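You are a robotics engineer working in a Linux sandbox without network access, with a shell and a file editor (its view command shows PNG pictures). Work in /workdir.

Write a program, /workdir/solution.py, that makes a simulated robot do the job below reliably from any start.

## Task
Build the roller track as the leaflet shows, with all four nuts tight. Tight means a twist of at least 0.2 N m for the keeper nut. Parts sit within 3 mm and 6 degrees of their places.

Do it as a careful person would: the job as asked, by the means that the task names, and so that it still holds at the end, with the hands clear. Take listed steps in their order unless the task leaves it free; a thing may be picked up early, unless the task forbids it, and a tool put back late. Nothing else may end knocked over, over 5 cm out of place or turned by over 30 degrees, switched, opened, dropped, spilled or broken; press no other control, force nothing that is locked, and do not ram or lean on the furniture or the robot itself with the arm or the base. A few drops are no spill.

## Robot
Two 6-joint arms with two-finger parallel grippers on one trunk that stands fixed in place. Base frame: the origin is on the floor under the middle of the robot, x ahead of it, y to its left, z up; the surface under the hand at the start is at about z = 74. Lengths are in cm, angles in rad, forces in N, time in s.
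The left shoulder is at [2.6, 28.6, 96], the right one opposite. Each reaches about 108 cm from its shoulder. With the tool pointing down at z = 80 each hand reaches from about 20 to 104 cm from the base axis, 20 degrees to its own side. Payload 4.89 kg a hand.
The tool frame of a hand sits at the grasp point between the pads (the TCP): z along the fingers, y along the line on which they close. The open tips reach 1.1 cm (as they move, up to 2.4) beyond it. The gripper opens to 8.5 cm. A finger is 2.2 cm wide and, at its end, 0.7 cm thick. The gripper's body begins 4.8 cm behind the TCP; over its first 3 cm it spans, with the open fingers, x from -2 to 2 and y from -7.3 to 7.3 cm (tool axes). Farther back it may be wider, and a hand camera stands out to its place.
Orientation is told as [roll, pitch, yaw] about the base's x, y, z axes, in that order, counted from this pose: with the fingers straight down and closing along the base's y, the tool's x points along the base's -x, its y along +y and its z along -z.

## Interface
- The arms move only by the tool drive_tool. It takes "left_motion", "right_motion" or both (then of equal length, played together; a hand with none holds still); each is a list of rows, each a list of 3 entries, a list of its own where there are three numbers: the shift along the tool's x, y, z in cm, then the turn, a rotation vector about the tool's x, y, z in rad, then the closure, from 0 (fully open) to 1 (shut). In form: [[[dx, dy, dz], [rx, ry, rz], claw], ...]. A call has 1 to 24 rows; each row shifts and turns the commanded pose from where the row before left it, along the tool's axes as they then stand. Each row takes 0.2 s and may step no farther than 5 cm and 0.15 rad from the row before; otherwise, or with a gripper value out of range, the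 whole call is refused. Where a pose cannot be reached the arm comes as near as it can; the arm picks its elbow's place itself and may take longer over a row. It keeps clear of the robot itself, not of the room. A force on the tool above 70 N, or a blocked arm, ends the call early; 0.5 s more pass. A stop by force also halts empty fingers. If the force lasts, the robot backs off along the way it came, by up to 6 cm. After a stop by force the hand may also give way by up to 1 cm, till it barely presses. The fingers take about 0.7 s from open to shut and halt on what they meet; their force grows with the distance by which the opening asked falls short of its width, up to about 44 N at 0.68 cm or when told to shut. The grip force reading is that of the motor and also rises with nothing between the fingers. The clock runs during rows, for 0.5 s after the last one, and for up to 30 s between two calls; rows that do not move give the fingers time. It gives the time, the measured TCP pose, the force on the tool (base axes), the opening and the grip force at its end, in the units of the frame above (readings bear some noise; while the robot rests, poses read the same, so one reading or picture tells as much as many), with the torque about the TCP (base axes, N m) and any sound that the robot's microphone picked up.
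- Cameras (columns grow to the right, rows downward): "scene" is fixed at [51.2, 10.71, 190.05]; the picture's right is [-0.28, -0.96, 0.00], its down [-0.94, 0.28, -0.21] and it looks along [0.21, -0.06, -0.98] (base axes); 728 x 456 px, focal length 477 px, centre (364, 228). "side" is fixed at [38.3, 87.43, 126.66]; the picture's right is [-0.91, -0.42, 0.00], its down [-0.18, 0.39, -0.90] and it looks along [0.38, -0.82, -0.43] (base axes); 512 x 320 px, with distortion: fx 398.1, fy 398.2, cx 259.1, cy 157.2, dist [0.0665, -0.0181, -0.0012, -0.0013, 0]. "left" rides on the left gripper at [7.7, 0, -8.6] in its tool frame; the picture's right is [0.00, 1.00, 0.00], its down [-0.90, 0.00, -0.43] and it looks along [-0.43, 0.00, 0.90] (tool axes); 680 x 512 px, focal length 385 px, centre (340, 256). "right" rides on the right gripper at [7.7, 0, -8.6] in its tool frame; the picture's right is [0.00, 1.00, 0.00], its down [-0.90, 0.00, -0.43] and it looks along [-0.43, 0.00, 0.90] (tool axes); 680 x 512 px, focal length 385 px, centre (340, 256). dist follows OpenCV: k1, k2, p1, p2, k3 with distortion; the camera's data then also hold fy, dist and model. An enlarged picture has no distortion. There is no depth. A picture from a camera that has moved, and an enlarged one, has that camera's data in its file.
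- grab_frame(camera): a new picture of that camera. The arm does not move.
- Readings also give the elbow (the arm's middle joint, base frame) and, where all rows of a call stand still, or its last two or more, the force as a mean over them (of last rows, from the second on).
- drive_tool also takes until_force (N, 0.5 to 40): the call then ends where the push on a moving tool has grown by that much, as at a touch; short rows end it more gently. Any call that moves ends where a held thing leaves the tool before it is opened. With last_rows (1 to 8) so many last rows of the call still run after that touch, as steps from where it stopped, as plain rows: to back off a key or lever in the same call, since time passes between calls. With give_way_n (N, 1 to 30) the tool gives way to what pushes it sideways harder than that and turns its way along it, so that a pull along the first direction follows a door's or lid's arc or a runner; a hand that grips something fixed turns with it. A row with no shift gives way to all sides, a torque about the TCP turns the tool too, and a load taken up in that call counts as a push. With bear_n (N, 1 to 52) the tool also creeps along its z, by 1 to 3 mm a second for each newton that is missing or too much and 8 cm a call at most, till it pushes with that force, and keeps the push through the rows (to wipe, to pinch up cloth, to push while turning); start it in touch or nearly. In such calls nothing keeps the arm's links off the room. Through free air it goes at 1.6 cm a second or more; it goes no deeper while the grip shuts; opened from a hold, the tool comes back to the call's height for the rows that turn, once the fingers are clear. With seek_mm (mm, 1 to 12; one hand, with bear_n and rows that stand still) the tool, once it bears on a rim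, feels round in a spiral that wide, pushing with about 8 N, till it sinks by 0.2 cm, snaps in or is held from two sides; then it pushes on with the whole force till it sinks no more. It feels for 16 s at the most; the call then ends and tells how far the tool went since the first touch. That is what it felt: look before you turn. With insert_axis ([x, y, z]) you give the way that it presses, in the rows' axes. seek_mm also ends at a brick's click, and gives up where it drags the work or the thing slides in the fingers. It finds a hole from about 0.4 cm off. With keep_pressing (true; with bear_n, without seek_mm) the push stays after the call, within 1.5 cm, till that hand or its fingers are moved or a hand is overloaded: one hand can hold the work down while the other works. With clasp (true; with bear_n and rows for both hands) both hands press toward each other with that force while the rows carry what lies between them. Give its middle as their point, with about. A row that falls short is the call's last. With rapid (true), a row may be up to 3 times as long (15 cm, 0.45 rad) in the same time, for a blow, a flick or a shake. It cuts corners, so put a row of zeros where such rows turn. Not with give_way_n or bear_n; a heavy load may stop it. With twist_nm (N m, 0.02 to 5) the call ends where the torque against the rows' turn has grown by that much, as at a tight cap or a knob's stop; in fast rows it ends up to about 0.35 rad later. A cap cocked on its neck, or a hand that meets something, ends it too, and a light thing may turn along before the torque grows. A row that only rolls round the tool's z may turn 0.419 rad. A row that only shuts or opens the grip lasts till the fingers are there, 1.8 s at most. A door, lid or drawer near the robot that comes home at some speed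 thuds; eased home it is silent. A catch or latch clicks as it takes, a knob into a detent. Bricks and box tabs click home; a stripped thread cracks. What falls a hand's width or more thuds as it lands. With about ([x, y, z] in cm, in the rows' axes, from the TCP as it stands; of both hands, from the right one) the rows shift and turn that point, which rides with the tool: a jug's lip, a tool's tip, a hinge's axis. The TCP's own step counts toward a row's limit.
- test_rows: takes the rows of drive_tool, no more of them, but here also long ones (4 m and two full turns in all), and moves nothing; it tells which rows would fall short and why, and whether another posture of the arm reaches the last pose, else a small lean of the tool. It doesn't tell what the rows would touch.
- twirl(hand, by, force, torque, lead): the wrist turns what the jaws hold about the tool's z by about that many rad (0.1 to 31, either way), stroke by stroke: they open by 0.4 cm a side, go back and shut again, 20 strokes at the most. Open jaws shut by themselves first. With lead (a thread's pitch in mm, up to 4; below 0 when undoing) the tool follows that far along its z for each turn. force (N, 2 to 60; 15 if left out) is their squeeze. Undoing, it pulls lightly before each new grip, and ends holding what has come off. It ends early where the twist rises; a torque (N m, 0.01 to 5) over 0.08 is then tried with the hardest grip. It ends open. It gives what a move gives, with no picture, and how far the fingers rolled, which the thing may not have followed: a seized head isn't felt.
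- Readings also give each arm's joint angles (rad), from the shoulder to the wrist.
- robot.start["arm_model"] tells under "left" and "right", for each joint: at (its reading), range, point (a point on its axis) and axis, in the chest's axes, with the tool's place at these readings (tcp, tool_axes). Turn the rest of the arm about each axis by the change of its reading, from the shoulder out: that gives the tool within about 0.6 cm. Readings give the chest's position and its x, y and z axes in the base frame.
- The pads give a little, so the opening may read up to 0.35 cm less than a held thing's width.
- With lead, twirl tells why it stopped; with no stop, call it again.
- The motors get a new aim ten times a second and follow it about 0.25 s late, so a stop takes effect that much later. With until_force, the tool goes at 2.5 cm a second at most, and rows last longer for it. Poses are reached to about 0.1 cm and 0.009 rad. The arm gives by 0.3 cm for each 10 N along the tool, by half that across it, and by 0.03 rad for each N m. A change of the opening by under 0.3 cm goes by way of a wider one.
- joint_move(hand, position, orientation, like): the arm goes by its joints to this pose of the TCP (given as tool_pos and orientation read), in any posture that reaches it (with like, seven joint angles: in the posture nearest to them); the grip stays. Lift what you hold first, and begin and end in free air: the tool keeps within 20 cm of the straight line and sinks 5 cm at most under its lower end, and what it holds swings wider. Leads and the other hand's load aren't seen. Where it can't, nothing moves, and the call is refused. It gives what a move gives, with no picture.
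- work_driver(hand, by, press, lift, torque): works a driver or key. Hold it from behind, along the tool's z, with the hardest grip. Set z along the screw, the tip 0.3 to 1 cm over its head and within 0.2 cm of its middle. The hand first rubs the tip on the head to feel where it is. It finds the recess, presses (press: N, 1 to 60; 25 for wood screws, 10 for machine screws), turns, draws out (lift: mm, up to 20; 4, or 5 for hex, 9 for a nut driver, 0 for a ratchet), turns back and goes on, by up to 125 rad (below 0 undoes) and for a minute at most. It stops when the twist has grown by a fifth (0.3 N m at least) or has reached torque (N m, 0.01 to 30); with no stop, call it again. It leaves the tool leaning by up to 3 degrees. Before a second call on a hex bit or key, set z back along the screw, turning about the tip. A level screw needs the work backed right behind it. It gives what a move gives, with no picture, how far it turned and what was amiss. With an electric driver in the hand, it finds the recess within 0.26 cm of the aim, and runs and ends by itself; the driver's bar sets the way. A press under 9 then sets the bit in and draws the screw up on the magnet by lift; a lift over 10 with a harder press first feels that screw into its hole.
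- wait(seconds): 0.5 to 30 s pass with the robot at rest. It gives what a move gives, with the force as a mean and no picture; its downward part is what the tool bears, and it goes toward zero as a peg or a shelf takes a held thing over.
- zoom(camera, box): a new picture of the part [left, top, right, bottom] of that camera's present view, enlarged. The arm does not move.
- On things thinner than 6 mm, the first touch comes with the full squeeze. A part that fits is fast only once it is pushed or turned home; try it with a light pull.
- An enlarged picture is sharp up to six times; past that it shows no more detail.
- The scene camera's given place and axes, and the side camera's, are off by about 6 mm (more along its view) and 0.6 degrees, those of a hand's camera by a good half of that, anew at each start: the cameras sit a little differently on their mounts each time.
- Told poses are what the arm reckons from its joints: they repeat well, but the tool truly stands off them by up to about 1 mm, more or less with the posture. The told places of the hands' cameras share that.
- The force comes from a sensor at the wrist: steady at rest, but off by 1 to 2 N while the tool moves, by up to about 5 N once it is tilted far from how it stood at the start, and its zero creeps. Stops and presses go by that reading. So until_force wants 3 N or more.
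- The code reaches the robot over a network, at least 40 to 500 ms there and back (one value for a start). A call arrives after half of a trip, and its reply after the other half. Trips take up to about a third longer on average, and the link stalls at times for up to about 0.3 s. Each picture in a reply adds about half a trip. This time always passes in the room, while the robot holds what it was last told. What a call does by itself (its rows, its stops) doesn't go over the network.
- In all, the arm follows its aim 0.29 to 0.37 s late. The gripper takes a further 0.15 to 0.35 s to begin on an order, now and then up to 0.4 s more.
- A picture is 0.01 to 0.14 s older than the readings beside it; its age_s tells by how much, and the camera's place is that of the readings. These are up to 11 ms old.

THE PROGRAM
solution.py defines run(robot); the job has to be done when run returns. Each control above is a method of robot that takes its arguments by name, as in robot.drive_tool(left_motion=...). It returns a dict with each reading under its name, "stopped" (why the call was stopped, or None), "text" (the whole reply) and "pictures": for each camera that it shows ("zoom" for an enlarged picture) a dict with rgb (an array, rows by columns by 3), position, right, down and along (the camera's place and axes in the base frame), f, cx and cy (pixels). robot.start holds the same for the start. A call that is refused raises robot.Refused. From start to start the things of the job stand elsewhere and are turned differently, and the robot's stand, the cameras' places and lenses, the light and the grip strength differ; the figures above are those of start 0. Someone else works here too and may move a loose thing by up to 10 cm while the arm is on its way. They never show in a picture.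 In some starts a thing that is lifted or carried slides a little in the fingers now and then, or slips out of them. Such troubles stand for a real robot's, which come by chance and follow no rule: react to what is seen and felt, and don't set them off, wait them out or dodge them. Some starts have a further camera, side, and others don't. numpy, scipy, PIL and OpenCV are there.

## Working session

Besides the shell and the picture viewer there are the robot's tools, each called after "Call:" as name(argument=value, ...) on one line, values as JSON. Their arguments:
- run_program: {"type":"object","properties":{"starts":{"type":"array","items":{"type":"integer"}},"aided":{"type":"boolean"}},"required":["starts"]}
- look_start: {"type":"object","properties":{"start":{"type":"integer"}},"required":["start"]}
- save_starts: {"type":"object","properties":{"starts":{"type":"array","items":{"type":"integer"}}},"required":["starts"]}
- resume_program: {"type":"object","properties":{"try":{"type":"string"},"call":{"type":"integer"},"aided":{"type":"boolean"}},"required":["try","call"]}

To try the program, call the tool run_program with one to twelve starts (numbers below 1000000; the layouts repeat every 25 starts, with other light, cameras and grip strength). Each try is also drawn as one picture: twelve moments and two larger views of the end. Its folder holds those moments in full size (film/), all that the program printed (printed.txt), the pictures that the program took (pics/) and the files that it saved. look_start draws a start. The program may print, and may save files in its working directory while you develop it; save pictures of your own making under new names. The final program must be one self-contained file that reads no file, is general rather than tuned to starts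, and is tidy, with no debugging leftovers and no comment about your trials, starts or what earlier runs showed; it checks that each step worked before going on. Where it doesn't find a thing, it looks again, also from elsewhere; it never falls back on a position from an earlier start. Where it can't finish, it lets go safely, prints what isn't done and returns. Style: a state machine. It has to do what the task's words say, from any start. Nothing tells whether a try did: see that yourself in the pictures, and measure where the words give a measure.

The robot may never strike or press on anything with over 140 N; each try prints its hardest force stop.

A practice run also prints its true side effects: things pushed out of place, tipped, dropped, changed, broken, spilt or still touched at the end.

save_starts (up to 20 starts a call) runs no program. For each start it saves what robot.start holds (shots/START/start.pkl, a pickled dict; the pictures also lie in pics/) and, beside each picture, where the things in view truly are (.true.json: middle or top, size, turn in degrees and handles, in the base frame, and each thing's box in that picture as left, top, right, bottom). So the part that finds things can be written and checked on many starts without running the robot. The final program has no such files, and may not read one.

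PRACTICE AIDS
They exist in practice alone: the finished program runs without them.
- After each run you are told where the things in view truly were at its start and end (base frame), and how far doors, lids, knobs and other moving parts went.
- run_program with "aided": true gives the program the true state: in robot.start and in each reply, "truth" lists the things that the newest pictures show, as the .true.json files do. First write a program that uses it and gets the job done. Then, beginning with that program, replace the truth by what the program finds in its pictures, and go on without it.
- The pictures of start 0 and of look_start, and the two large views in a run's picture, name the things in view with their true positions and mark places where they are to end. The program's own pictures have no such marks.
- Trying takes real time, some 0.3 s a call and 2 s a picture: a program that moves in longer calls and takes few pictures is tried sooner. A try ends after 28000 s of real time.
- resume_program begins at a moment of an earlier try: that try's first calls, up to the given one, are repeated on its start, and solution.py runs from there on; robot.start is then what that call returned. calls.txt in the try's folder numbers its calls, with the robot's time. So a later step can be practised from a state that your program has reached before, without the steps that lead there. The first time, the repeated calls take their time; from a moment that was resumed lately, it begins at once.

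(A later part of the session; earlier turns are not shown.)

```bash
cd /workdir; cat src/a_geom.py src/b_models.py
```

```text
import collections
import copy
import functools
import itertools
import math
import re

import cv2
import numpy as np

cv2.setNumThreads(1)

# ----------------------------------------------------------------------------------------------
# Geometry. A pose is a 4 x 4 matrix; lengths are in cm.
# ----------------------------------------------------------------------------------------------

X, Y, Z = np.eye(3)


def pose(position=(0, 0, 0), rotation=None):
    T = np.eye(4)
    T[:3, 3] = position
    if rotation is not None:
        T[:3, :3] = rotation
    return T


def rot(vector):
    return cv2.Rodrigues(np.array(vector, float))[0]


def rotvec(R):
    return cv2.Rodrigues(np.array(R[:3, :3], float))[0].ravel()


def swing(a, b):
    """The least rotation that takes the direction a to b."""
    axis = np.cross(a, b)
    return rot((unit(axis) if norm(axis) > 1e-9 else Y) * math.atan2(norm(axis), a @ b))


def turn(vector):
    return pose(rotation=rot(vector))


def inv(T):
    return np.linalg.inv(T)


def apply(T, points):
    """Points moved by a pose, or by each of an array of poses."""
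    shift = T[:3, 3] if T.ndim == 2 else T[:, None, :3, 3]
    return np.asarray(points, float) @ np.swapaxes(T[..., :3, :3], -1, -2) + shift


def shifted(T, vector):
    T = T.copy()
    T[..., :3, 3] += vector
    return T


def norm(v):
    return np.sqrt(np.einsum("...i,...i", v, v))


def unit(v):
    return v / np.maximum(norm(v), 1e-9)[..., None]


def angle_between(A, B):
    """The angle of the turn from one pose to another."""
    return math.acos(np.clip((np.sum(A[:3, :3] * B[:3, :3]) - 1) / 2, -1, 1))


def ticks(half, spacing):
    """Evenly spread values from -half to half, at most so far apart."""
    return np.linspace(-half, half, 1 + math.ceil(2 * half / spacing))


def box(x, y, z):
    """A box between the given (low, high) limits."""
    limits = np.array([x, y, z], float)
    return limits.mean(1), abs(limits[:, 1] - limits[:, 0]) / 2, (False, False, False)


def rod(x, y, z, radius):
    """A cylinder; the coordinate that is given as (low, high) limits is its axis."""
    is_round = tuple(np.isscalar(v) for v in (x, y, z))
    centre, half, _ = box(*[(v - radius, v + radius) if np.isscalar(v) else v for v in (x, y, z)])
    return centre, half, is_round


def circle(centre, half, axis, side, step):
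    """Points, tangents and outward directions of one rim of a cylinder."""
    u, v = np.eye(3)[(axis + 1) % 3], np.eye(3)[(axis + 2) % 3]
    radius = half @ u
    a = np.linspace(0, 2 * np.pi, max(12, int(2 * np.pi * radius / step)), endpoint=False)[:, None]
    out = np.cos(a) * u + np.sin(a) * v
    along = side * np.eye(3)[axis]
    return centre + radius * out + half * along, np.cross(along, out), out, np.tile(along, (len(a), 1))


def segment(a, b, step):
    """Points and tangents along a straight edge, without its very ends."""
    a, b = np.array(a, float), np.array(b, float)
    n = max(2, int(norm(b - a) / step))
    s = (np.arange(n)[:, None] + 1) / (n + 1)
    return a + s * (b - a), np.tile(unit(b - a), (n, 1))


class Shape:
    """A union of boxes and cylinders, with bores; it knows the edges that it shows to an eye."""

    def __init__(self, solids, step=0.2, bores=(), lines=None):
        self.centre, self.half, self.round = (np.array(v) for v in zip(*solids))
        self.is_round = self.round.any(1)
        self.radius = (self.half * self.round).max(1)
        self.step = step
        self.low, self.high = (self.centre - self.half).min(0), (self.centre + self.half).max(0)
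        self.reach = norm(np.maximum(-self.low, self.high))
        self.hulls = []
        edges = []
        for centre, half, is_round in solids:
            rims = self._rims(centre, half, is_round)
            self.hulls.append(np.vstack([rim[0] for rim in rims]) if any(is_round) else
                              centre + half * np.array(list(itertools.product((-1, 1), repeat=3))))
            edges += [self._creases(*rim) for rim in rims]
        if lines is not None:
            edges = [segment(a, b, step) for a, b in lines]
        for bore in bores:
            edges += [rim[:2] for rim in self._rims(*bore)]
        self.points, self.tangents = (np.vstack(v) for v in zip(*edges))
        self.corners = np.vstack(self.hulls)

    def _rims(self, centre, half, is_round):
        if any(is_round):
            return [circle(centre, half, is_round.index(False), side, self.step) for side in (-1, 1)]
        rims = []
        for axis, s, t in itertools.product(range(3), (-1, 1), (-1, 1)):
            e, u, v = np.eye(3)[axis], s * np.eye(3)[(axis + 1) % 3], t * np.eye(3)[(axis + 2) % 3]
            points, tangents = segment(centre + half * (u + v - e), centre + half * (u + v + e), self.step)
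            rims.append((points, tangents, np.tile(u, (len(points), 1)), np.tile(v, (len(points), 1))))
        return rims

    def _creases(self, points, tangents, u, v):
        """Keeps the parts of an edge that are neither buried nor flush with a neighbouring solid."""
        filled = sum((self.distance(points + 0.02 * (s * u + t * v)) < 0).astype(int)
                     for s in (-1, 1) for t in (-1, 1))
        return points[filled % 2 == 1], tangents[filled % 2 == 1]

    def distance(self, points, which=slice(None)):
        """Signed distance of points from the surface."""
        d = points[:, None] - self.centre[which]
        rounded = self.round[which]
        radial = np.sqrt(((d * rounded) ** 2).sum(2)) - self.radius[which]
        q = np.where(rounded, -1e3, abs(d) - self.half[which])
        radial = np.where(self.is_round[which], radial, -1e3)
        outside = np.sqrt((np.maximum(q, 0) ** 2).sum(2) + np.maximum(radial, 0) ** 2)
        return (outside + np.minimum(np.maximum(q.max(2), radial), 0)).min(1)

    def hides(self, eye, points, shrink=0.015):
        """Which of the points lie behind (or in) the shape, seen from the eye."""
        ray = (points - eye).T.copy()[:, None]
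        ray = np.where(abs(ray) < 1e-9, 1e-9, ray)
        start, half, rounded = (v.T.copy()[..., None] for v in (eye - self.centre, self.half - shrink, self.round))
        middle, spread = -start / ray, half / abs(ray)
        enter, leave = (middle - spread).max(0), (middle + spread).min(0)
        k = self.is_round
        if k.any():
            flat, offset = ray * rounded.compress(k, 1), (start * rounded).compress(k, 1)
            qa, qb = (flat ** 2).sum(0), (flat * offset).sum(0)
            disc = qb ** 2 - qa * ((offset ** 2).sum(0) - (self.radius[k, None] - shrink) ** 2)
            root = np.sqrt(np.maximum(disc, 0))
            enter[k] = np.maximum(enter[k], (-qb - root) / qa)
            leave[k] = np.where(disc > 0, np.minimum(leave[k], (-qb + root) / qa), -1)
        return ((enter < leave) & (enter < 1) & (leave > 0)).any(0)

    def edges(self, eye):
        """Points and tangents of the creases and of the cylinders' outlines, hidden ones included."""
        parts = [(self.points, self.tangents)]
        for k in np.flatnonzero(self.is_round):
            axis = 1.0 - self.round[k]
            towards = (eye - self.centre[k]) * self.round[k]
            ratio = self.radius[k] / max(norm(towards), 1e-6)
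            if ratio < 0.9:
                towards = unit(towards)
                across = np.cross(axis, towards) * math.sqrt(1 - ratio ** 2)
                for side in (-1, 1):
                    middle = self.centre[k] + self.radius[k] * (ratio * towards + side * across)
                    half = self.half[k] * axis
                    parts.append(segment(middle - half, middle + half, max(self.step, norm(half) / 12)))
        return (np.vstack(v) for v in zip(*parts))


# ----------------------------------------------------------------------------------------------
# Models. The plate's frame lies on the table, with x along the rollers and y towards the guide pins.
# ----------------------------------------------------------------------------------------------

TABLE_HEIGHT = 74.0
SIDES = (-1, 1)


def walls(x, y, half_x, half_y, thick, z):
    """Four walls round a rectangular hole."""
    return [solid for s in SIDES for solid in (
        box((x + s * half_x, x + s * (half_x + thick)), (y - half_y - thick, y + half_y + thick), z),
        box((x - half_x, x + half_x), (y + s * half_y, y + s * (half_y + thick)), z))]


def plate_solids():
    yield box((-8, 8), (-18.95, 18.95), (0.15, 1))
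    yield from walls(0, -16.2, 2.05, 0.85, 0.49, (1, 2.95))
    for s in SIDES:
        yield box((s * 5.16, s * 7.64), (-13.48, 13.48), (1, 2.78))
        yield rod(s * 3.4, 16.5, (1, 4), 0.9)
        yield rod(s * 3.4, 16.5, (4, 8.08), 0.49)
        for y in (-7.5, 0, 7.5):
            yield from walls(s * 6.4, y, 0.85, 1.35, 0.39, (2.78, 3.75))
        for t in SIDES:
            yield rod(s * 6.4, t * 12, (2.78, 5), 0.9)
            yield rod(s * 6.4, t * 12, (5, 6.82), 0.4)
            yield rod(s * 6.7, t * 17.58, (1, 1.14), 0.71)


def wood_solids():
    """The rollers' rack and the stop's holder."""
    yield from walls(8.35, -27.92, 2.08, 0.88, 0.8, (0, 2))
    for s in SIDES:
        x = (1.5 + s * 2.92, 1.5 + s * 4.1)
        yield box(x, (23.24, 42.64), (0, 0.75))
        yield box((-1.42, 4.42), (32.94 + s * 6.9, 32.94 + s * 8.25), (0, 0.3))
        for y in (-9.3, -5.8, -1.75, 1.75, 5.8, 9.3):
            yield box(x, (32.56 + y, 33.32 + y), (0.75, 1.3))


PLATE = Shape(list(plate_solids()))
WOOD = Shape(list(wood_solids()), 0.3)

# The leaflet's stand, from the middle of its lower edge: a sheet that leans back.
LEAFLET = Shape([box((0.57 * z, 19), (-21, 21), (z - 1, z)) for z in range(1, 27)], 0.7, lines=[
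    ((0, -21, 0.2), (0, 21, 0.2)), ((15, -21, 26.3), (15, 21, 26.3)),
    *[((0, s * 21, 0.2), (15, s * 21, 26.3)) for s in SIDES]])

# The table's top, and the room's walls and door frame, which hem it in: (low, high) in x and y.
TABLE_TOP = np.array([(-25.5, -66.5), (44, 66.5)])
ROOM = np.array([[(44.5, -200), (200, 200)], [(-200, -200), (200, -69.5)], [(-200, -200), (-49, -58)]])


class Kind:
    """A kind of part. Its frame has the plate's axes when it is in place.

    half: half its size; axis: the axis that it is round about; flips: axes of half turns that leave
    it alike; ups: what may point up when it lies loose; seats: its places; entry: how far it slides home;
    pinches: axes that the fingers may close along; depths: how far their tips may reach past its middle;
    offsets: where along its length they may take it."""

    def __init__(self, name, shape, half, axis, flips, ups, seats, entry, pinches, depths, offsets=(0,)):
        self.name, self.shape, self.half, self.axis = name, shape, np.array(half), axis
        self.flips = [np.eye(4)] + [turn(np.pi * flip) for flip in flips]
        self.rests = [pose(abs(up) @ self.half * Z, swing(up, Z)) for up in ups]
        self.seats = [pose(seat) for seat in seats]
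        self.entry, self.pinches, self.depths, self.offsets = entry, pinches, depths, offsets
        self.is_long = max(half) > 5
        lattice = np.array(list(itertools.product(*[ticks(h, 0.32) for h in half])))
        depth = shape.distance(lattice)
        self.skin = np.random.default_rng(0).permutation(lattice[(depth < 0.08) & (depth > -0.25)])[:1500]

    def is_upright_round(self, T):
        return self.axis is not None and abs(T[2, self.axis]) > 0.7

    def yaws(self, rest):
        """Turns about the vertical that make the part look different."""
        if self.is_upright_round(rest):
            return np.zeros(1)
        span = np.pi if self.apart(rest, turn(np.pi * Z) @ rest)[1] < 0.01 else 2 * np.pi
        step = np.clip(0.5 / (abs(rest[:2, :3]) @ self.half).max(), 0.05, 0.27)
        return np.linspace(0, span, round(span / step), endpoint=False)

    def levelled(self, T, within):
        """If T is so nearly a way for the part to rest: T turned level, and how high the middle then is."""
        for rest, flip in itertools.product(self.rests, self.flips):
            up = (rest @ flip)[2, :3]
            if self.axis is not None and abs(up[self.axis]) < 0.5:
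                up = unit(T[2, :3] * (np.arange(3) != self.axis))
            if T[2, :3] @ up > math.cos(within):
                return [(pose(T[:3, 3], swing(T[:3, :3] @ up, Z) @ T[:3, :3]), rest[2, 3])]
        return []

    def likenesses(self, T):
        """Poses that look the same as T; a round part that lies keeps its y axis about level."""
        if self.axis is None:
            return T @ np.array(self.flips)
        axis, spins = np.eye(3)[self.axis], np.arange(0, 360, 15)
        if not self.is_upright_round(T):
            T = T @ turn(math.atan2(-T[2, 1], T[2, :3] @ np.cross(axis, Y)) * axis)
            spins = np.r_[-30:31:6, 150:211:6]
        return T @ np.array([turn(a * axis) @ flip for a in np.radians(spins) for flip in self.flips])

    def nearest(self, goal, T):
        """The likeness of the goal that is turned least from T."""
        goals = [goal @ flip for flip in self.flips]
        if self.axis is not None:
            goals = [pose(G[:3, 3], swing(T[:3, self.axis], G[:3, self.axis]) @ T[:3, :3]) for G in goals]
        return min(goals, key=lambda G: angle_between(G, T))

    def apart(self, A, B):
        """Distance and angle between two poses, likeness allowed for."""
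        return norm(A[:3, 3] - B[:3, 3]), angle_between(self.nearest(A, B), B)


def block_shape():
    """A brass block with a slot along x; the slot has a faceted bottom and a flared mouth."""
    half = [(0.3, 0.02), (0.54, 0.27), (0.54, 0.87), (0.7, 1.085), (1.28, 1.085), (1.28, -1.08)]
    profile = half + [(-y, z) for y, z in half[::-1]]
    lines = [((-0.785, *p), (0.785, *p)) for p in profile]
    lines += [((s * 0.785, *p), (s * 0.785, *q)) for s in SIDES for p, q in zip(profile, np.roll(profile, 1, 0))]
    cheeks = [box((-0.785, 0.785), (s * y, s * 1.28), (0, z)) for s in SIDES for y, z in half[2:4]]
    return Shape([box((-0.785, 0.785), (-1.28, 1.28), (-1.08, 0.02)), *cheeks], 0.1, lines=lines)


def bar_shape():
    """A flat bar with a hole at each end. Its long edges count for little, as they look alike all along."""
    shape = Shape([box((-1.09, 1.09), (-13.49, 13.49), (-0.5, 0.47))], 0.07,
                  [rod(x, y, (-0.5, 0.47), 0.47) for x, y, _ in BAR_HOLES])
    keep = (abs(shape.tangents[:, 1]) < 1) | (np.arange(len(shape.points)) % 10 == 0)
    shape.points, shape.tangents = shape.points[keep], shape.tangents[keep]
    return shape


BAR_HOLES = np.array([(0, s * 12, 0) for s in SIDES])
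BLOCK = Kind("bearing block", block_shape(),
             half=(0.8, 1.3, 1.1), axis=None, flips=[Z], ups=[Z, X, Y, -Z],
             seats=[(s * 6.4, y, 3.9) for s in SIDES for y in (-7.5, 0, 7.5)], entry=1.0,
             pinches=[X, Y], depths=np.arange(-0.75, 0.9, 0.15))
ROLLER = Kind("track roller",
              Shape([rod((-4.92, 4.92), 0, 0, 1.9), *[rod((s * 4.9, s * 7.17), 0, 0, 0.5) for s in SIDES]], 0.12),
              half=(7.2, 1.9, 1.9), axis=0, flips=[Z], ups=[Z],
              seats=[(0, y, 4.38) for y in (-7.5, 0, 7.5)], entry=1.15,
              pinches=[Y], depths=(0.25, 0.5, 0.8, 1.2), offsets=range(-4, 5))
BAR = Kind("keeper bar", bar_shape(),
           half=(1.1, 13.5, 0.5), axis=None, flips=[X, Y, Z], ups=[Z],
           seats=[(s * 6.4, 0, 5.5) for s in SIDES], entry=2.0,
           pinches=[X, Z], depths=np.arange(-0.1, 0.4, 0.12), offsets=(-6, -4, -2, 0, 2, 3, 4, 5, 6))
TOPPLING_BAR = pose(1.25 * Z, rot(1.0 * Y))  # a bar that stood on edge falls flat when it is let go like this
NUT = Kind("keeper nut", Shape([rod(0, 0, (-0.33, 0.76), 1.25), rod(0, 0, (-0.75, -0.33), 0.8)], 0.08,
                               [rod(0, 0, (-0.75, 0.76), 0.43)]),
           half=(1.3, 1.3, 0.75), axis=2, flips=[], ups=[Z, X, -Z],
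           seats=[(s * 6.4, t * 12, 6.75) for s in SIDES for t in SIDES], entry=1.0,
           pinches=[Y, Z], depths=np.arange(-0.3, 0.5, 0.15), offsets=(-0.5, 0, 0.5))
GUIDE = Kind("guide roller", Shape([rod(0, 0, (-1.95, 1.95), 1.4)], 0.1, [rod(0, 0, (-1.95, 1.95), 0.53)]),
             half=(1.4, 1.4, 2.0), axis=2, flips=[X], ups=[Z, X],
             seats=[(s * 3.4, 16.5, 6.0) for s in SIDES], entry=4.2,
             pinches=[Y, Z], depths=(-0.9, -0.5, -0.1, 0.3, 0.7))
STOP = Kind("length stop", Shape([box((-1.95, 1.95), (-0.775, 0.775), (-3.68, 3.7))], 0.15),
            half=(2.0, 0.8, 3.75), axis=None, flips=[X, Y, Z], ups=[Z, Y, X],
            seats=[(0, -16.2, 4.75)], entry=2.0,
            pinches=[X, Y], depths=(-2.2, -1.5, -0.8, -0.3, 0, 0.3, 0.6), offsets=(-2, 0, 2))
KINDS = (BLOCK, ROLLER, BAR, NUT, GUIDE, STOP)  # in the leaflet's order

# The hand, in the tool's frame.
FULL_OPENING = 8.5
DOWN = np.diag([-1.0, 1.0, -1.0])
MOUNT = pose((7.69, 0, -8.6), rot(-0.444 * Y) @ rot(np.pi / 2 * Z))

# The edges of the open fingers that the hand's camera sees best.
FINGER_EDGES = Shape([box((-0.1, 0.1), (-0.1, 0.1), (20, 20.1))], 0.1, lines=[
    (np.multiply(a, (1, s, 1)), np.multiply(b, (1, s, 1))) for s in SIDES for a, b in (
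        ((1.1, 4.4, 0.6), (1.1, 4.4, -2.5)), ((1.1, 4.915, 0.6), (1.1, 4.915, -2.5)),
        ((1.1, 4.35, 0.79), (1.1, 4.9, 0.79)), ((1.1, 4.35, -2.605), (1.1, 4.9, -2.605)),
        ((0.6, 4.27, 1.165), (-0.7, 4.27, 1.165)), ((-1.11, 4.27, 0.5), (-1.11, 4.27, -2.3)))])


def finger_tip(opening):
    """How far the finger tips reach beyond the TCP."""
    return math.sqrt(5.7 ** 2 - (opening / 2 - 0.53) ** 2) - 3.26


def hand_solids(opening, sweep=0.0):
    """The fingers, which may sweep outward by so much, and the body."""
    w, tip = opening / 2, finger_tip(opening)
    for s in SIDES:
        yield box((-1.1, 1.1), (s * w, s * (w + sweep + 0.7)), (tip - 3.8, tip))
        yield box((-0.85, 0.85), (s * (w + sweep + 0.7), s * (w + sweep + 1.45)), (tip - 3.8, tip - 0.75))
        yield box((-1.4, 1.4), (s * w, s * (w + sweep + 3.3)), (tip - 6, tip - 3.8))
    yield box((-2, 2), (-7.3, 7.3), (-10.3, -4.9))
    yield box((-3.8, 3.8), (-3.8, 3.8), (-20, -10.3))
    yield box((-5.5, -3.1), (-1.6, 1.6), (-12.5, -8.6))


@functools.lru_cache(None)
def hand_shape(opening):
    return Shape(list(hand_solids(opening)), 5)


@functools.lru_cache(None)
def hand_points(opening, sweep=0.0):
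    """Points on the undersides and flanks of the hand and of its camera."""
    points = []
    for centre, half, _ in [*hand_solids(opening, sweep), box((6.3, 10), (-1.4, 1.4), (-12, -8.5))]:
        coarse = 1.4 if centre[2] > -12 else 2.6
        fine = 0.5 if half[1] < 0.7 else coarse
        underside = itertools.product(ticks(half[0], fine), ticks(half[1], fine), half[2:])
        flanks = [p for p in itertools.product(*[ticks(h, coarse) for h in half]) if (np.abs(p) == half)[:2].any()]
        points += [centre + p for p in {*underside, *flanks}]
    return np.array(points)
```

```bash
cd /workdir; cat src/c_sight.py src/d_find.py src/e_arm.py
```

```text
# ----------------------------------------------------------------------------------------------
# Pictures, and fitting the edges of a shape to them.
# ----------------------------------------------------------------------------------------------

def sample(image, pixels):
    """Bilinear values of an image at an array of (column, row) places."""
    flat = pixels.reshape(-1, 2).astype(np.float32)
    padded = np.vstack([flat, np.zeros((512 - len(flat) % 512, 2), np.float32)]).reshape(-1, 512, 2)
    values = cv2.remap(image, padded, None, cv2.INTER_LINEAR, borderMode=cv2.BORDER_REPLICATE)
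    return values.reshape(-1, *image.shape[2:])[:len(flat)].reshape(*pixels.shape[:-1], *image.shape[2:])


class Sight:
    """One picture, with the pose of its camera and the bodies that may stand in the way."""

    def __init__(self, picture, camera, blockers=(), arm=None):
        self.rgb = np.ascontiguousarray(picture["rgb"], np.uint8)
        self.size = np.array(self.rgb.shape[1::-1])
        self.f = picture["f"]
        self.centre = np.array([picture["cx"], picture["cy"]]) - 0.5
        self.camera = camera
        self.blockers = list(blockers)
        self.arm = arm
        self.tool = arm.tool if arm else None
        self.colours = None

    @property
    def eye(self):
        return self.camera[:3, 3]

    def bare(self):
        """The same picture, with nothing taken to stand in the way."""
        twin = copy.copy(self)
        twin.blockers = []
        return twin

    def project(self, points):
        local = (points - self.eye) @ self.camera[:3, :3]
        return self.centre + self.f * local[..., :2] / np.maximum(local[..., 2:], 0.5)

    def scale(self, point):
        """Pixels per cm at a point."""
        return self.f / max((point - self.eye) @ self.camera[:3, 2], 3.0)

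    def onto(self, pixels, height):
        """Where the rays through the pixels meet a level plane."""
        rays = np.concatenate([(pixels - self.centre) / self.f, np.ones(pixels.shape[:-1] + (1,))], -1)
        rays = rays @ self.camera[:3, :3].T
        return self.eye + rays * (height - self.eye[2]) / np.minimum(rays[..., 2:], -1e-3)

    def frames(self, pixels, margin=3):
        inside = (pixels > margin) & (pixels < self.size - 1 - margin)
        return inside[..., 0] & inside[..., 1]

    def sees(self, points, others=()):
        """Which points are in the picture with neither a blocker nor one of the others before them."""
        seen = self.frames(self.project(points))
        rays = unit(points - self.eye)
        for shape, T in [*self.blockers, *others]:
            towards = T[:3, 3] - self.eye
            near = seen & (towards @ towards - (rays @ towards) ** 2 < (shape.reach + 0.1) ** 2)
            if near.any():
                seen[near] = ~shape.hides(-towards @ T[:3, :3], (points[near] - T[:3, 3]) @ T[:3, :3], -0.04)
        return seen

    def cover(self, bodies, grow=0):
        """A mask of the pixels that show one of the bodies, or lie that close to one."""
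        mask = np.zeros(self.rgb.shape[:2], np.uint8)
        for shape, T in bodies:
            for hull in shape.hulls:
                points = apply(T, hull)
                if ((points - self.eye) @ self.camera[:3, 2]).min() > 0.5:
                    cv2.fillConvexPoly(mask, cv2.convexHull(np.round(self.project(points)).astype(np.int32)), 1)
        return cv2.dilate(mask, np.ones((2 * grow + 1,) * 2))

    def outline(self, shape, T, others=(), limit=900):
        """Visible edge points of a shape (base frame), their pixels and their normals in the picture."""
        eye = apply(inv(T), self.eye)
        points, tangents = shape.edges(eye)
        keep = np.flatnonzero(self.frames(self.project(apply(T, points))))
        keep = keep[::1 + len(keep) // (2 * limit)]
        keep = keep[~shape.hides(eye, points[keep])]
        points, tangents = apply(T, points[keep]), tangents[keep] @ T[:3, :3].T
        keep = self.sees(points, others) & (norm(np.cross(tangents, unit(points - self.eye))) > 0.2)
        points, tangents = points[keep], tangents[keep]
        pixels = self.project(points)
        along = unit(self.project(points + 0.01 * tangents) - pixels)
        return points, pixels, along[:, ::-1] * (-1, 1)

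    @functools.lru_cache(7)
    def tone(self, level):
        """The picture's logarithm, halved in size so many times."""
        if level:
            return cv2.pyrDown(self.tone(level - 1))
        return cv2.GaussianBlur(cv2.LUT(self.rgb, np.log(np.arange(30, 286, dtype=np.float32))), (0, 0), 0.6)

    @functools.lru_cache(3)
    def tensor(self, level):
        """The products xx, xy and yy of the tone's slopes, summed over the colours."""
        gx, gy = (cv2.Sobel(self.tone(level), -1, *d, scale=1 / 8) for d in ((1, 0), (0, 1)))
        return cv2.merge([cv2.transform(a * b, np.ones((1, 3))) for a, b in ((gx, gx), (gx, gy), (gy, gy))])

    def steps(self, pixels, normals, reach):
        """The three clearest steps of tone along each normal: their offsets and weights.

        A step counts only as far as it lasts, so seams and scratches are passed over."""
        level = max(0, math.ceil(math.log2(reach / 7)))
        n = math.ceil(2 * reach / 2 ** level) + 1
        s = np.arange(-n - 5, n + 6) * 0.5
        line = pixels[:, None] / 2 ** level + s[:, None] * normals[:, None]
        aside = 1.3 * normals[:, None, ::-1] * (-1, 1)
        profile = sum(sample(self.tone(level), line + k * aside) for k in (-1, 0, 1)) / 3
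        narrow = profile[:, 6:-4] - profile[:, 4:-6]
        slope = norm(narrow)
        lasting = ((profile[:, 10:] - profile[:, :-10]) * unit(narrow)).sum(2)
        before, here, after = slope[:, :-2], slope[:, 1:-1], slope[:, 2:]
        height = np.minimum(3 * here, lasting[:, 1:-1]) * (here >= before) * (here > after)
        offset = s[6:-6] + 0.25 * np.clip((before - after) / np.minimum(before - 2 * here + after, -1e-9), -2, 2)
        best = np.argsort(-height, 1)[:, :3]
        weight = np.clip((np.take_along_axis(height, best, 1) - 0.05) / 0.25, 0, 1)
        return np.take_along_axis(offset, best, 1) * 2 ** level, weight

    def edginess(self, pixels, normals, level):
        """How well the picture shows an edge with that normal at each pixel, from -1 to 1."""
        xx, xy, yy = np.moveaxis(sample(self.tensor(level), pixels / 2 ** level), -1, 0)
        nx, ny = normals.T.astype(np.float32)
        across = np.maximum(xx * nx * nx + 2 * xy * nx * ny + yy * ny * ny, 0)
        lead = np.sqrt(across) - np.sqrt(np.maximum(xx + yy - across, 0))
        return lead / (abs(lead) + 0.06)

    def leverage(self, points, normals, frame):
        """Pixels that each edge point moves along its normal per small shift and turn in a frame."""
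        local = (points - self.eye) @ self.camera[:3, :3]
        depth = local[:, 2:]
        slope = np.hstack([normals, -(normals * local[:, :2]).sum(1, keepdims=True) / depth]) * self.f / depth
        slope = slope @ self.camera[:3, :3].T @ frame[:3, :3]
        return np.hstack([slope, np.cross(apply(inv(frame), points), slope)])


def twist(step):
    return pose(step[:3], rot(step[3:]))


def settle(leverage, offsets, weights, reach, stiffness, strayed):
    """The step that best brings edge points onto steps of tone, held back by a prior."""
    step = np.zeros(leverage.shape[1])
    rows = np.arange(len(offsets))
    for width in (0.7, 0.5, 0.35, 0.25, 0.2, 0.2):
        miss = (offsets - (leverage @ step)[:, None]) / np.maximum(width * reach, 0.6)[:, None]
        trust = weights / (1 + miss ** 2) ** 2
        choice = trust.argmax(1)
        weighted = leverage.T * (trust[rows, choice] / np.maximum(0.3 * reach, 1) ** 2)
        step = np.linalg.solve(weighted @ leverage + np.diag(stiffness),
                               weighted @ offsets[rows, choice] - stiffness * strayed)
    return step


def fit(shape, T, sights, freedom, slack, axes=None, others=()):
    """Moves a shape from the pose T till its edges match the pictures.

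    freedom: how far it may plausibly shift along and turn about the given axes; slack: cm it may be off."""
    frame = pose(T[:3, 3], axes)
    start = inv(frame) @ T
    strayed = np.zeros(6)
    for share in (1, 0.5, 0.25, 0.12):
        terms = []
        for sight in sights:
            points, pixels, normals = sight.outline(shape, T, others)
            if len(points) > 8:
                reach = max(2.0, share * slack * sight.scale(points.mean(0)))
                terms.append((sight.leverage(points, normals, frame), *sight.steps(pixels, normals, reach),
                              np.full(len(points), reach)))
        if not terms:
            break
        strayed += settle(*map(np.concatenate, zip(*terms)), 1 / np.array(freedom) ** 2, strayed)
        T = frame @ twist(strayed) @ start
    return T


def support(shape, T, sights, others=(), within=0.05):
    """The share of a shape's visible edge points that lie on a step of tone."""
    met = [np.zeros(3)]
    for sight in sights:
        points, pixels, normals = sight.outline(shape, T, others)
        if len(points) > 8:
            reach = max(1.2, within * sight.scale(points.mean(0)))
            offsets, weights = sight.steps(pixels, normals, reach + 1)
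            met.append((np.minimum(2 * weights, 1) * (abs(offsets) < reach)).max(1))
    return float(np.concatenate(met).mean())


def lock_on(shape, T, sights, shifts, others=()):
    """Of the given shifts of a shape, the one under which its edges show best, with its score."""
    scores, count = np.zeros(len(shifts)), 1
    for sight in sights:
        points, _, normals = sight.outline(shape, T, others, limit=150)
        if len(points) > 8:
            spacing = np.sort(norm(shifts - shifts[0]))[1] * sight.scale(points.mean(0))
            level = int(np.clip(round(math.log2(spacing / 1.5)), 0, 4))
            scores += sight.edginess(sight.project(points + shifts[:, None]), normals, level).sum(1)
            count += len(points)
    return scores.max() / count, shifted(T, shifts[scores.argmax()])


def grid(reach, spacing, u=X, v=Y):
    """Shifts on a square grid in the plane of u and v."""
    s = np.arange(-round(reach / spacing), round(reach / spacing) + 1) * spacing
    return (s[:, None, None] * u + s[None, :, None] * v).reshape(-1, 3)


# ----------------------------------------------------------------------------------------------
# Finding things by colour and outline.
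# ----------------------------------------------------------------------------------------------

def best(tries):
    """Of tuples that begin with a score, the one with the highest."""
    return max(tries, key=lambda entry: entry[0])


def ramp(value, low, high):
    return np.clip((value - low) / (high - low), 0, 1)


def raw_tints(sight):
    r, g, b = cv2.split(np.log(cv2.GaussianBlur(sight.rgb.astype(np.float32), (0, 0), 1.0) + 8))
    return np.stack([r - b, g - (r + b) / 2, (r + g + b) / 3])


def table_tint(sight):
    """The tint of the table top, which is the bluest thing in view."""
    few = raw_tints(sight)[:, ::6, ::6].reshape(3, -1)
    few = few[:, few[2] > np.percentile(few[2], 25)]
    return np.median(few[:, few[0] < np.percentile(few[0], 3) + 0.12], 1)


def tints(sight):
    """Warmth, greenness and brightness of each pixel, as log ratios to the table top."""
    return raw_tints(sight) - (sight.arm.tint if sight.arm else table_tint(sight))[:, None, None]


def guess_plate(sight):
    """The likeliest place of a grey slab of the plate's size amid table top: (score, pose)."""
    warm, _, bright = tints(sight)
    bare = ramp(warm, 0.25, 0.12) * ramp(bright, -1.0, -0.7)
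    grey = ramp(warm, 0.12, 0.25) * ramp(warm, 1.0, 0.8) * ramp(bright, 0.3, 0.0)
    shifts = grid(125, 1.0).reshape(251, 251, 3)
    tries = []
    for yaw in np.radians(np.arange(-90, 90, 4)):
        places = shifts @ rot(yaw * Z).T + (TABLE_HEIGHT + 1) * Z
        pixels = sight.project(places)
        inside, outside = (sample(m, pixels) * sight.frames(pixels) for m in (grey, bare))
        border = (cv2.blur(outside, (47, 25)) * 47 * 25 - cv2.blur(outside, (41, 19)) * 41 * 19) / 396
        scores = cv2.blur(inside - outside, (37, 15)) * border
        k = np.unravel_index(scores.argmax(), scores.shape)
        tries.append((scores[k], pose(places[k] - Z, rot(yaw * Z))))
    return best(tries)


def match_plate(sight, guess, slack):
    """The plate's pose near a guess, from its edges, and the share of them that show."""
    tries = [lock_on(PLATE, guess @ turn(a * Z), [sight], grid(slack, 0.4)) for a in np.arange(-3, 4) * 0.02]
    T = fit(PLATE, best(tries)[1], [sight], (1, 1, 0.3, 1e-3, 1e-3, 0.05), 0.6)
    return T, support(PLATE, T, [sight], within=0.12)


def find_leaflet(sights, plate):
    """The pose of the leaflet's stand behind the plate: white just inside its border, and not outside."""
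    middle = np.array([7.5, 0, 13.2])
    inner, outer = (middle + (LEAFLET.points - middle) * k for k in (0.95, 1.06))
    shifts = np.array([(x, y, 0) for x in np.arange(8, 28, 0.7) for y in np.arange(-20, 20, 0.7)]) @ plate[:3, :3].T
    turned = [plate @ turn(yaw * Z) for yaw in np.radians(np.arange(-24, 25, 3))]
    sights = [sight for sight in sights if sight.frames(sight.project(apply(plate, middle + 15 * X + grid(15, 5)))).any()]
    scores = np.zeros((len(turned), len(shifts)))
    for sight in sights:
        warm, _, bright = tints(sight)
        white = ramp(warm, 0.2, 0.35) * ramp(bright, 0.0, 0.3)
        for row, T in zip(scores, turned):
            a, b = (sight.project(apply(T, border[::3]) + shifts[:, None]) for border in (inner, outer))
            row += ((sample(white, a) - sample(white, b)) * sight.frames(a) * sight.frames(b)).sum(1)
    i, j = np.unravel_index(scores.argmax(), scores.shape)
    return fit(LEAFLET, shifted(turned[i], shifts[j]), sights, (1, 1, 1e-3, 1e-4, 1e-4, 0.05), 0.8)


def find_fingers(sight):
    """The camera's place on its hand, roughly, from where the open fingers show."""
    right, down, along = sight.camera[:3, :3].T
    tries = [lock_on(FINGER_EDGES, shifted(sight.tool, depth * along), [sight.bare()], grid(0.9, 0.08, right, down))
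             for depth in np.arange(-1.2, 1.3, 0.15)]
    return inv(best(tries)[1]) @ sight.camera


def calibrate(sights, plate, others):
    """Fits the plate's pose and the cameras' places on the hands to all the pictures at once.

    Each picture's hand may stand a little off its reading. Returns the plate's pose."""
    arms = sorted({sight.arm for sight in sights}, key=lambda arm: arm.side)
    spread = np.r_[1, 1, 0.5, 2e-4, 2e-4, 0.03, np.tile([0.5] * 3 + [0.01] * 3, len(arms)),
                   np.tile([0.04] * 3 + [6e-4] * 3, len(sights))]
    state = np.zeros(len(spread))
    mounts = {arm: arm.mount for arm in arms}
    plate = pose(plate[:3, 3], swing(plate[:3, 2], Z) @ plate[:3, :3])
    for slack in (0.5, 0.3, 0.2, 0.1, 0.06, None):
        T = plate @ twist(state[:6])
        terms = []
        for k, sight in enumerate(sights):
            mount, stand = (slice(6 * i + 6, 6 * i + 12) for i in (arms.index(sight.arm), len(arms) + k))
            sight.arm.mount = twist(state[mount]) @ mounts[sight.arm]
            tool = sight.tool @ twist(state[stand])
            sight.camera = tool @ sight.arm.mount
            if slack is None:
                continue
            fingers = sight.bare().outline(FINGER_EDGES, tool)
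            for is_plate, (points, pixels, normals) in enumerate((fingers, sight.outline(PLATE, T, others, 400))):
                if len(points) > 20:
                    leverage = np.zeros((len(points), len(state)))
                    leverage[:, mount] = -sight.leverage(points, normals, tool)
                    leverage[:, stand] = is_plate * leverage[:, mount]
                    leverage[:, :6] = is_plate * sight.leverage(points, normals, T)
                    reach = max(2.0, slack * (1 if is_plate else 0.4) * sight.scale(points.mean(0)))
                    terms.append((leverage, *sight.steps(pixels, normals, reach), np.full(len(points), reach)))
        if terms:
            state += settle(*map(np.concatenate, zip(*terms)), 1 / spread ** 2, state)
    return T


# ----------------------------------------------------------------------------------------------
# The arms.
# ----------------------------------------------------------------------------------------------

UPPER_ARM, FOREARM, WRIST_ASIDE, WRIST_AHEAD, WRIST_TO_TCP = 42.5, 39.2, 13.4, 10.0, 24.2
LONGEST_SPAN, SHORTEST_SPAN, MOST_ROLL = 81.45, 28.0, 2.95
ARM_RADIUS = 6.3
ARM_GAP = 21.0  # the least distance between the middle lines of the two arms
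TOUCH = 5.0  # N


def heading(T):
    """The tool's yaw, and the rotation vector that tilts it from upright."""
    tilt = swing(-Z, T[:3, 2])
    level = tilt.T @ T[:3, :3] @ DOWN
    return math.atan2(level[1, 0], level[0, 0]), rotvec(tilt)


def line(A, B, step=4.0, extra_turns=0, via=()):
    """Poses from A (left out) to B, by way of some places, each within a row's limits of the one before."""
    (yaw_a, tilt_a), (yaw_b, tilt_b) = heading(A), heading(B)
    spin = (yaw_b - yaw_a + np.pi) % (2 * np.pi) - np.pi + 2 * np.pi * extra_turns
    places = np.array([A[:3, 3], *via, B[:3, 3]])
    gone = np.r_[0, np.cumsum(norm(np.diff(places, axis=0)) + 1e-9)]
    count = max(1, math.ceil(max(gone[-1] / step, math.hypot(1.1 * spin, norm(tilt_b - tilt_a)) / 0.135)))
    return [pose([np.interp(s * gone[-1], gone, values) for values in places.T],
                 rot(tilt_a + s * (tilt_b - tilt_a)) @ rot((yaw_a + s * spin) * Z) @ DOWN)
            for s in np.arange(1, count + 1) / count]


class Arm:
    """One arm: its reach, its commanded pose, and the true place of the camera on its hand."""

    def __init__(self, robot, readings, side):
        self.robot, self.readings, self.side = robot, readings, side
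        self.outward = 1 if side == "left" else -1
        self.base = np.add(readings["chest position"], readings["arm_model"][side]["point"][0])
        self.mount = MOUNT
        self.tint = None
        self.aim = self.tool
        self.claw = 0.0
        self.home = None
        self.keep_off = np.zeros((0, 3))  # points along the other arm, where it rests
        self.troubles = []  # tool poses at which something went wrong

    def reading(self, name):
        return np.array(self.readings[f"{self.side}_{name}"], float)

    @property
    def tool(self):
        roll, pitch, yaw = self.reading("orientation")
        return pose(self.reading("tool_pos"), rot(yaw * Z) @ rot(pitch * Y) @ rot(roll * X) @ DOWN)

    @property
    def opening(self):
        return float(self.reading("opening"))

    def posture(self, T):
        """For an array of tool poses: the reach to spare, the wrist's roll, and points along the arm."""
        along = T[:, :3, 2]
        wrist = T[:, :3, 3] - WRIST_TO_TCP * along - self.base
        pan = np.arctan2(wrist[:, 1], wrist[:, 0])
        pan += self.outward * np.arcsin(WRIST_ASIDE / np.maximum(norm(wrist[:, :2]), WRIST_ASIDE))
        ahead = np.stack([np.cos(pan), np.sin(pan), 0 * pan], 1)
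        aside = np.cross(Z, ahead)
        link = unit(np.cross(along, aside))
        inner = wrist - WRIST_AHEAD * link
        outer = inner + self.outward * WRIST_ASIDE * aside
        span = norm(outer)
        rise = np.arctan2(outer[:, 2], (outer * ahead).sum(1)) + np.arccos(
            np.clip((UPPER_ARM ** 2 + span ** 2 - FOREARM ** 2) / (2 * UPPER_ARM * span), -1, 1))
        elbow = UPPER_ARM * (np.cos(rise)[:, None] * ahead + np.sin(rise)[:, None] * Z)
        roll = np.arctan2((np.cross(T[:, :3, 0], link) * along).sum(1), -(link * T[:, :3, 0]).sum(1))
        joints = np.stack([wrist, inner, *[outer + s * (elbow - outer) for s in np.linspace(0, 1, 6)]], 1)
        return np.minimum(LONGEST_SPAN - span, span - SHORTEST_SPAN), roll, joints + self.base

    def reaches(self, T, spare=0.0):
        left, roll, _ = self.posture(T)
        return (left >= spare) & (abs(roll) < MOST_ROLL)

    def distrust(self, T):
        """A cost for each of an array of poses, for being like those that gave trouble; twice bars them."""
        gaps = [T - trouble for trouble in self.troubles]
        likeness = sum((np.exp(-norm(gap[..., :3, 3] / 2) ** 2 - 4 * (gap[..., :3, :3] ** 2).sum((-1, -2)))
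                        for gap in gaps), np.zeros(T.shape[:-2]))
        return np.where(likeness > 1.5, np.inf, 2 * likeness)

    def within_reach(self, T):
        """An array of poses, with those that are too far drawn in towards the arm's base."""
        inward = unit((self.base - T[:, :3, 3]) * (1, 1, 0))
        for _ in range(3):
            far = norm(self.base - T[:, :3, 3]) > 65
            T = shifted(T, inward * (far * np.maximum(-self.posture(T)[0], 0))[:, None])
        return T

    def take_in(self, reply, disturbed):
        """Notes a reply. Rows add up in the robot, so the aim is kept here and eased towards the readings."""
        before = self.tool
        self.readings.update(reply)
        miss = inv(self.aim) @ self.tool
        if disturbed or reply["stopped"] or norm(miss[:3, 3]) > 0.6 or angle_between(self.aim, self.tool) > 0.05:
            self.aim = self.tool
        else:
            share = 0.25 + 0.6 * ramp(norm((self.tool - before)[:3, 3]), 5, 35)
            self.aim = self.aim @ twist(np.r_[share * miss[:3, 3], 0.25 * rotvec(miss)])

    def drive(self, poses, **options):
        """Drives through the poses; tells whether it got to the end."""
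        for first in range(0, len(poses), 24):
            rows = []
            for T in poses[first:first + 24]:
                step, self.aim = inv(self.aim) @ T, T
                rows.append([step[:3, 3].tolist(), rotvec(step).tolist(), self.claw])
            self.take_in(self.robot.drive_tool(**{self.side + "_motion": rows}, **options), "bear_n" in options)
            if self.readings["stopped"] or norm(self.tool[:3, 3] - T[:3, 3]) > 1.5:
                return False
        return True

    def go(self, T, step=2.0, **options):
        return self.drive(line(self.aim, T, step), **options)

    def shift(self, vector, step=2.0, **options):
        return self.go(shifted(self.aim, vector), step, **options)

    def home_in(self, T, tolerance, point=(0, 0, 0)):
        """Corrects the aim till the readings put the tool, and a point that rides on it, at a pose."""
        points = np.array([(0, 0, 2), point])
        for gain in (0.8, 0.6, 0.5):
            if norm((apply(T, points) - apply(self.tool, points)) * (1, 1, 0.3)).max() < tolerance:
                break
            miss = inv(self.tool) @ T
            self.go(self.aim @ twist(gain * np.r_[miss[:3, 3], rotvec(miss)]), 1.0, until_force=TOUCH)

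    def aim_fingers(self, opening):
        self.claw = float(np.clip(1 - opening / FULL_OPENING, 0, 1))

    def set_fingers(self, opening):
        self.aim_fingers(opening)
        self.drive([self.aim])

    def look(self):
        picture = self.robot.grab_frame(camera=self.side)["pictures"][self.side]
        return Sight(picture, self.tool @ self.mount, [(hand_shape(round(self.opening, 1)), self.tool)], self)
```

```bash
cd /workdir; cat src/f_world.py
```

```text
# ----------------------------------------------------------------------------------------------
# What is where, and how to move a hand among it.
# ----------------------------------------------------------------------------------------------

class Part:
    def __init__(self, kind, T):
        self.kind, self.pose = kind, T
        self.seat = None  # the seat that it is done with
        self.stud = None  # the seat of a nut that is on its stud, but isn't known to be tight
        self.shifts = 0  # how often it has been moved without getting to a seat

    @property
    def place(self):
        return self.pose[:3, 3]

    @property
    def body(self):
        return self.kind.shape, self.pose


class Relief:
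    """The heights of things on the table, as maps in which they are grown sideways by several margins."""

    CELL, STEP = 0.1, 0.01
    CORNER = np.array([-32, -72])
    SIZE = np.array([780, 1440])
    MARGINS = (0.15, 0.4, 0.9)
    BALL = ARM_RADIUS * unit(np.array([v for v in itertools.product((-1, 0, 1), (-1, 0, 1), (-1, 0)) if any(v)], float))

    def __init__(self, plate, bodies):
        self.back = inv(plate)
        hulls = [apply(self.back @ T, hull) for shape, T in bodies for hull in shape.hulls]
        self.maps = np.zeros((len(self.MARGINS), *self.SIZE), np.int16)
        for hull in sorted(hulls, key=lambda h: h[:, 2].max()):
            outline = cv2.convexHull(np.round((hull[:, :2] - self.CORNER) / self.CELL)[:, ::-1].astype(np.int32))
            top = round(hull[:, 2].max() / self.STEP)
            for heights, margin in zip(self.maps, self.MARGINS):
                cv2.fillConvexPoly(heights, outline, top)
                cv2.polylines(heights, [outline], True, top, round(2 * margin / self.CELL))

    def headroom(self, points, margins=slice(None)):
        """How far points are above the relief."""
        points = points @ self.back[:3, :3].T + self.back[:3, 3]
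        cells = np.clip(np.round((points[..., :2] - self.CORNER) / self.CELL), 0, self.SIZE - 1).astype(int)
        return points[..., 2] - self.STEP * self.maps[margins, cells[..., 0], cells[..., 1]]

    def edge_gap(self, points):
        """How far points are inside the table's edge."""
        flat = apply(self.back, points)[..., :2]
        return np.minimum(flat - TABLE_TOP[0], TABLE_TOP[1] - flat).min(-1)

    def wall_gap(self, points):
        """For each set of points, how near it comes to the room's walls."""
        flat = (points @ self.back[:2, :3].T + self.back[:2, 3])[..., None, :]
        return norm(flat - np.clip(flat, ROOM[:, 0], ROOM[:, 1])).min((-1, -2))

    def grade(self, points, above=0.07):
        """For each set of points, how many of the margins it keeps, all the way up from there."""
        return (self.headroom(points) > above).all(-1).sum(0) * (self.wall_gap(points) > 0.5)

    def lay(self, kind, T):
        """Where a part comes to lie if it is lowered from a pose; a long one may end up leaning."""
        length = unit(T[:3, kind.half.argmax()] * (1, 1, 0))
        offsets = kind.skin @ T[:3, :3].T
        along = offsets @ length
        narrowed = offsets * (0.5, 0.5, 1) + 0.45 * along[:, None] * length
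        slopes = np.linspace(-0.4, 0.4, 41) if kind.is_long else np.zeros(1)
        falls = (self.headroom(T[:3, 3] + narrowed, 0) + slopes[:, None] * along).min(1)
        k = (falls - 0.5 * abs(slopes)).argmax()
        return pose(T[:3, 3] - falls[k] * Z, rot(np.cross(length, Z) * math.atan(slopes[k])) @ T[:3, :3])

    def has_room(self, arm, T, margin=1.3):
        """At which of an array of tool poses the arm's links are clear of things, walls and the other arm."""
        joints = arm.posture(T)[2]
        skin = (joints[:, :, None] + self.BALL).reshape(len(T), -1, 3)
        return ((self.headroom(skin, 0) > 0).all(1) & (self.wall_gap(joints) > ARM_RADIUS + margin)
                & (norm(joints[:, :, None] - arm.keep_off) > ARM_GAP + margin).all((1, 2)))

    def grade_arm(self, arm, T, points):
        """The grade of the hand's points at an array of poses, but nought where the arm has no room."""
        return self.grade(apply(T, points)) * self.has_room(arm, T)


class World:
    def __init__(self):
        self.plate = None
        self.leaflet = None
        self.parts = []
        self.lenience = 0.0  # how much less credible a find may be, after searches in vain

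    def fixtures(self):
        return [(PLATE, self.plate), (WOOD, self.plate), (LEAFLET, self.leaflet)]

    def bodies(self, without=()):
        return self.fixtures() + [part.body for part in self.parts if part not in without]

    def relief(self, without=()):
        return Relief(self.plate, self.bodies(without))

    def height(self, points):
        return points[..., 2] - self.plate[2, 3]

    def loose(self, kind=None):
        return [part for part in self.parts if part.seat is None and kind in (None, part.kind)]

    def seat_pose(self, kind, seat):
        return self.plate @ kind.seats[seat]

    def free_seats(self, kind):
        return [k for k in range(len(kind.seats)) if not any(p.kind is kind and p.seat == k for p in self.parts)]

    def missing(self, kind):
        return len(kind.seats) - sum(part.kind is kind for part in self.parts)

    def is_locked(self, part):
        """Whether a part that is in place is screwed on, or has a later one on it."""
        later = [other for other in self.parts if KINDS.index(other.kind) > KINDS.index(part.kind)]
        return part.kind is NUT or any((other.seat, other.stud) != (None, None) and self.are_near(part, other, 0.4)
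                                       for other in later)

    @staticmethod
    def are_near(a, b, gap):
        return a.kind.shape.distance(apply(inv(a.pose) @ b.pose, b.kind.skin)).min() < gap


CRUISE = 9.8  # the least height over the table of an empty hand that travels


def round_the_track(world, start, end):
    """Places by which the way between two poses leads round the rollers rather than over them."""
    a, b = apply(inv(world.plate), [start[:3, 3], end[:3, 3]])
    corners = [(x, s * 17, max(a[2], b[2])) for x in (-11, 7) for s in SIDES]

    def cost(via):
        path = np.concatenate([np.linspace(p, q, 60) for p, q in zip([a, *via], [*via, b])])
        return norm(np.diff(path, axis=0)) @ (1 + 15 * (abs(path[1:, :2]) < (8, 13)).all(1))

    ways = [via for count in range(3) for via in itertools.permutations(corners, count)]
    return [apply(world.plate, corner) for corner in min(ways, key=cost)]


def skim(world, relief, poses, points, load):
    """A way for a load that is no higher than it has to be, least of all by the table's edge: a fall stays short."""
    gap = 1.3 + 0.06 * np.ptp(load, axis=0).max()
    spare = []
    for A, B in zip([poses[0], *poses], [*poses, poses[-1]]):
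        steps = np.array([A, *line(A, B, 1.0)])
        swept = apply(steps, points)
        floor = np.clip(0.3 * relief.edge_gap(apply(steps, load)).min(), 1.5, 4.6)
        over_things = min(relief.headroom(swept + 1.3 * aside, 2).min() for aside in (X, -X, Y, -Y))
        spare.append(max(min(over_things - gap, world.height(swept).min() - floor), 0))
    spare, rows = np.minimum(spare[:-1], spare[1:]), np.arange(len(poses))
    return shifted(poses, -(spare + 2.0 * abs(rows - rows[:, None])).min(1)[:, None] * Z)


def route(world, arm, goal, load=None):
    """Poses that take the hand up and across to above the goal without touching anything, or None.

    load: points of what the hand holds, in its frame. A small thing is kept from where it could fall in."""
    points = hand_points(round(max(arm.opening, FULL_OPENING * (1 - arm.claw)), 1))
    if load is not None:
        points = np.vstack([points, load])
    relief = world.relief()
    ends = np.array([arm.aim, goal])
    start, end = shifted(ends, np.maximum(CRUISE - world.height(apply(ends, points)).min(1), 0)[:, None] * Z)
    ways = [(aside, up, ()) for aside, up in ((0, 0), (0, 1.5), (4, 1), (8, 2), (14, 3), (22, 5), (8, 12), (30, 12))]
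    if load is not None and np.ptp(load, axis=0).max() < 10 and not world.free_seats(ROLLER):
        ways.insert(0, (0, 0, round_the_track(world, start, end)))

    def is_open(poses):
        spare, roll, _ = arm.posture(poses)
        if abs(np.diff(roll)).max() > 1 or spare.min() < min(spare[0], 0) - 0.1:
            return False
        between = np.array([T for A, B in zip(poses, poses[1:]) for T in line(A, B, 1.5)])
        is_clear = (relief.grade(apply(between, points), 0.5) >= 2) & relief.has_room(arm, between, 0.4)
        return is_clear[is_clear[:4].argmax():].all()  # it may begin a little too near to something

    for (aside, up, via), extra_turns in itertools.product(ways, (0, 1, -1)):
        detour = up * Z - aside * world.plate[:3, 0]
        across = [start, *(line(start, shifted(start, detour)) if up else [])]
        across += line(shifted(start, detour), shifted(end, detour), 4.2, extra_turns, via)
        across = np.array(across + (line(shifted(end, detour), end) if up else []))
        poses = arm.within_reach(across)
        if is_open(poses):
            if load is not None and is_open(low := arm.within_reach(skim(world, relief, across, points, load))):
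                poses = low
            rise = [*line(arm.aim, poses[0], 2.5), poses[0]] if norm((poses[0] - arm.aim)[:3, 3]) > 0.3 else []
            legs = zip([poses[0] if rise else arm.aim, *poses[1:]], poses[1:])
            return [*rise, *(T for A, B in legs for T in line(A, B, 4.9)), poses[-1]]
    return None


def choose_homes(world, arms):
    """Gives each arm a resting place as far out to its side as the room allows."""
    relief = world.relief()
    for arm in arms:
        turns = [rot(arm.outward * angle * Z) for angle in np.radians(np.arange(40, -25, -5))]
        homes = np.array([pose(arm.base + R @ (38, 0, 14), R @ DOWN) for R in turns])
        is_free = relief.grade(apply(homes, hand_points(FULL_OPENING) * (1.5, 1.5, 1))) > 2
        arm.home = homes[(is_free & relief.has_room(arm, homes, 6.0)).argmax()]
    for arm, other in zip(arms, arms[::-1]):
        arm.keep_off = np.vstack([other.posture(other.home[None])[2][0], apply(other.home, [(0, 0, 0), (0, 0, -12)])])


def viewpoints(world, arms, target, distance, direction):
    """Hands and tool poses whose camera looks at the target about along a direction, the best first."""
    relief = world.relief()
    turns = np.array([turn(yaw * Z) @ turn(-tilt * Y) @ pose(rotation=DOWN)
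                      for yaw in np.radians(np.arange(0, 360, 15)) for tilt in np.radians((-12, 0, 10, 20, 30, 42))])
    options = []
    for rank, arm in enumerate(arms):
        rays = (turns @ arm.mount)[:, :3, :3] @ unit(np.array([0, -0.1, 1]))
        T = shifted(turns, target - distance * rays - (turns @ arm.mount)[:, :3, 3])
        spare, roll, _ = arm.posture(T)
        is_free = relief.grade(apply(T, hand_points(FULL_OPENING)), 2.5) > 2
        good = (spare > 0) & (abs(roll) < 2.6) & is_free & relief.has_room(arm, T, 4.0)
        cost = 4 * norm(rays - unit(direction)) + 0.3 * abs(roll - arm.posture(arm.aim[None])[1]) + 1.2 * rank
        options += [(cost[k], arm, T[k]) for k in np.flatnonzero(good)]
    return [option[1:] for option in sorted(options, key=lambda option: option[0])]
```

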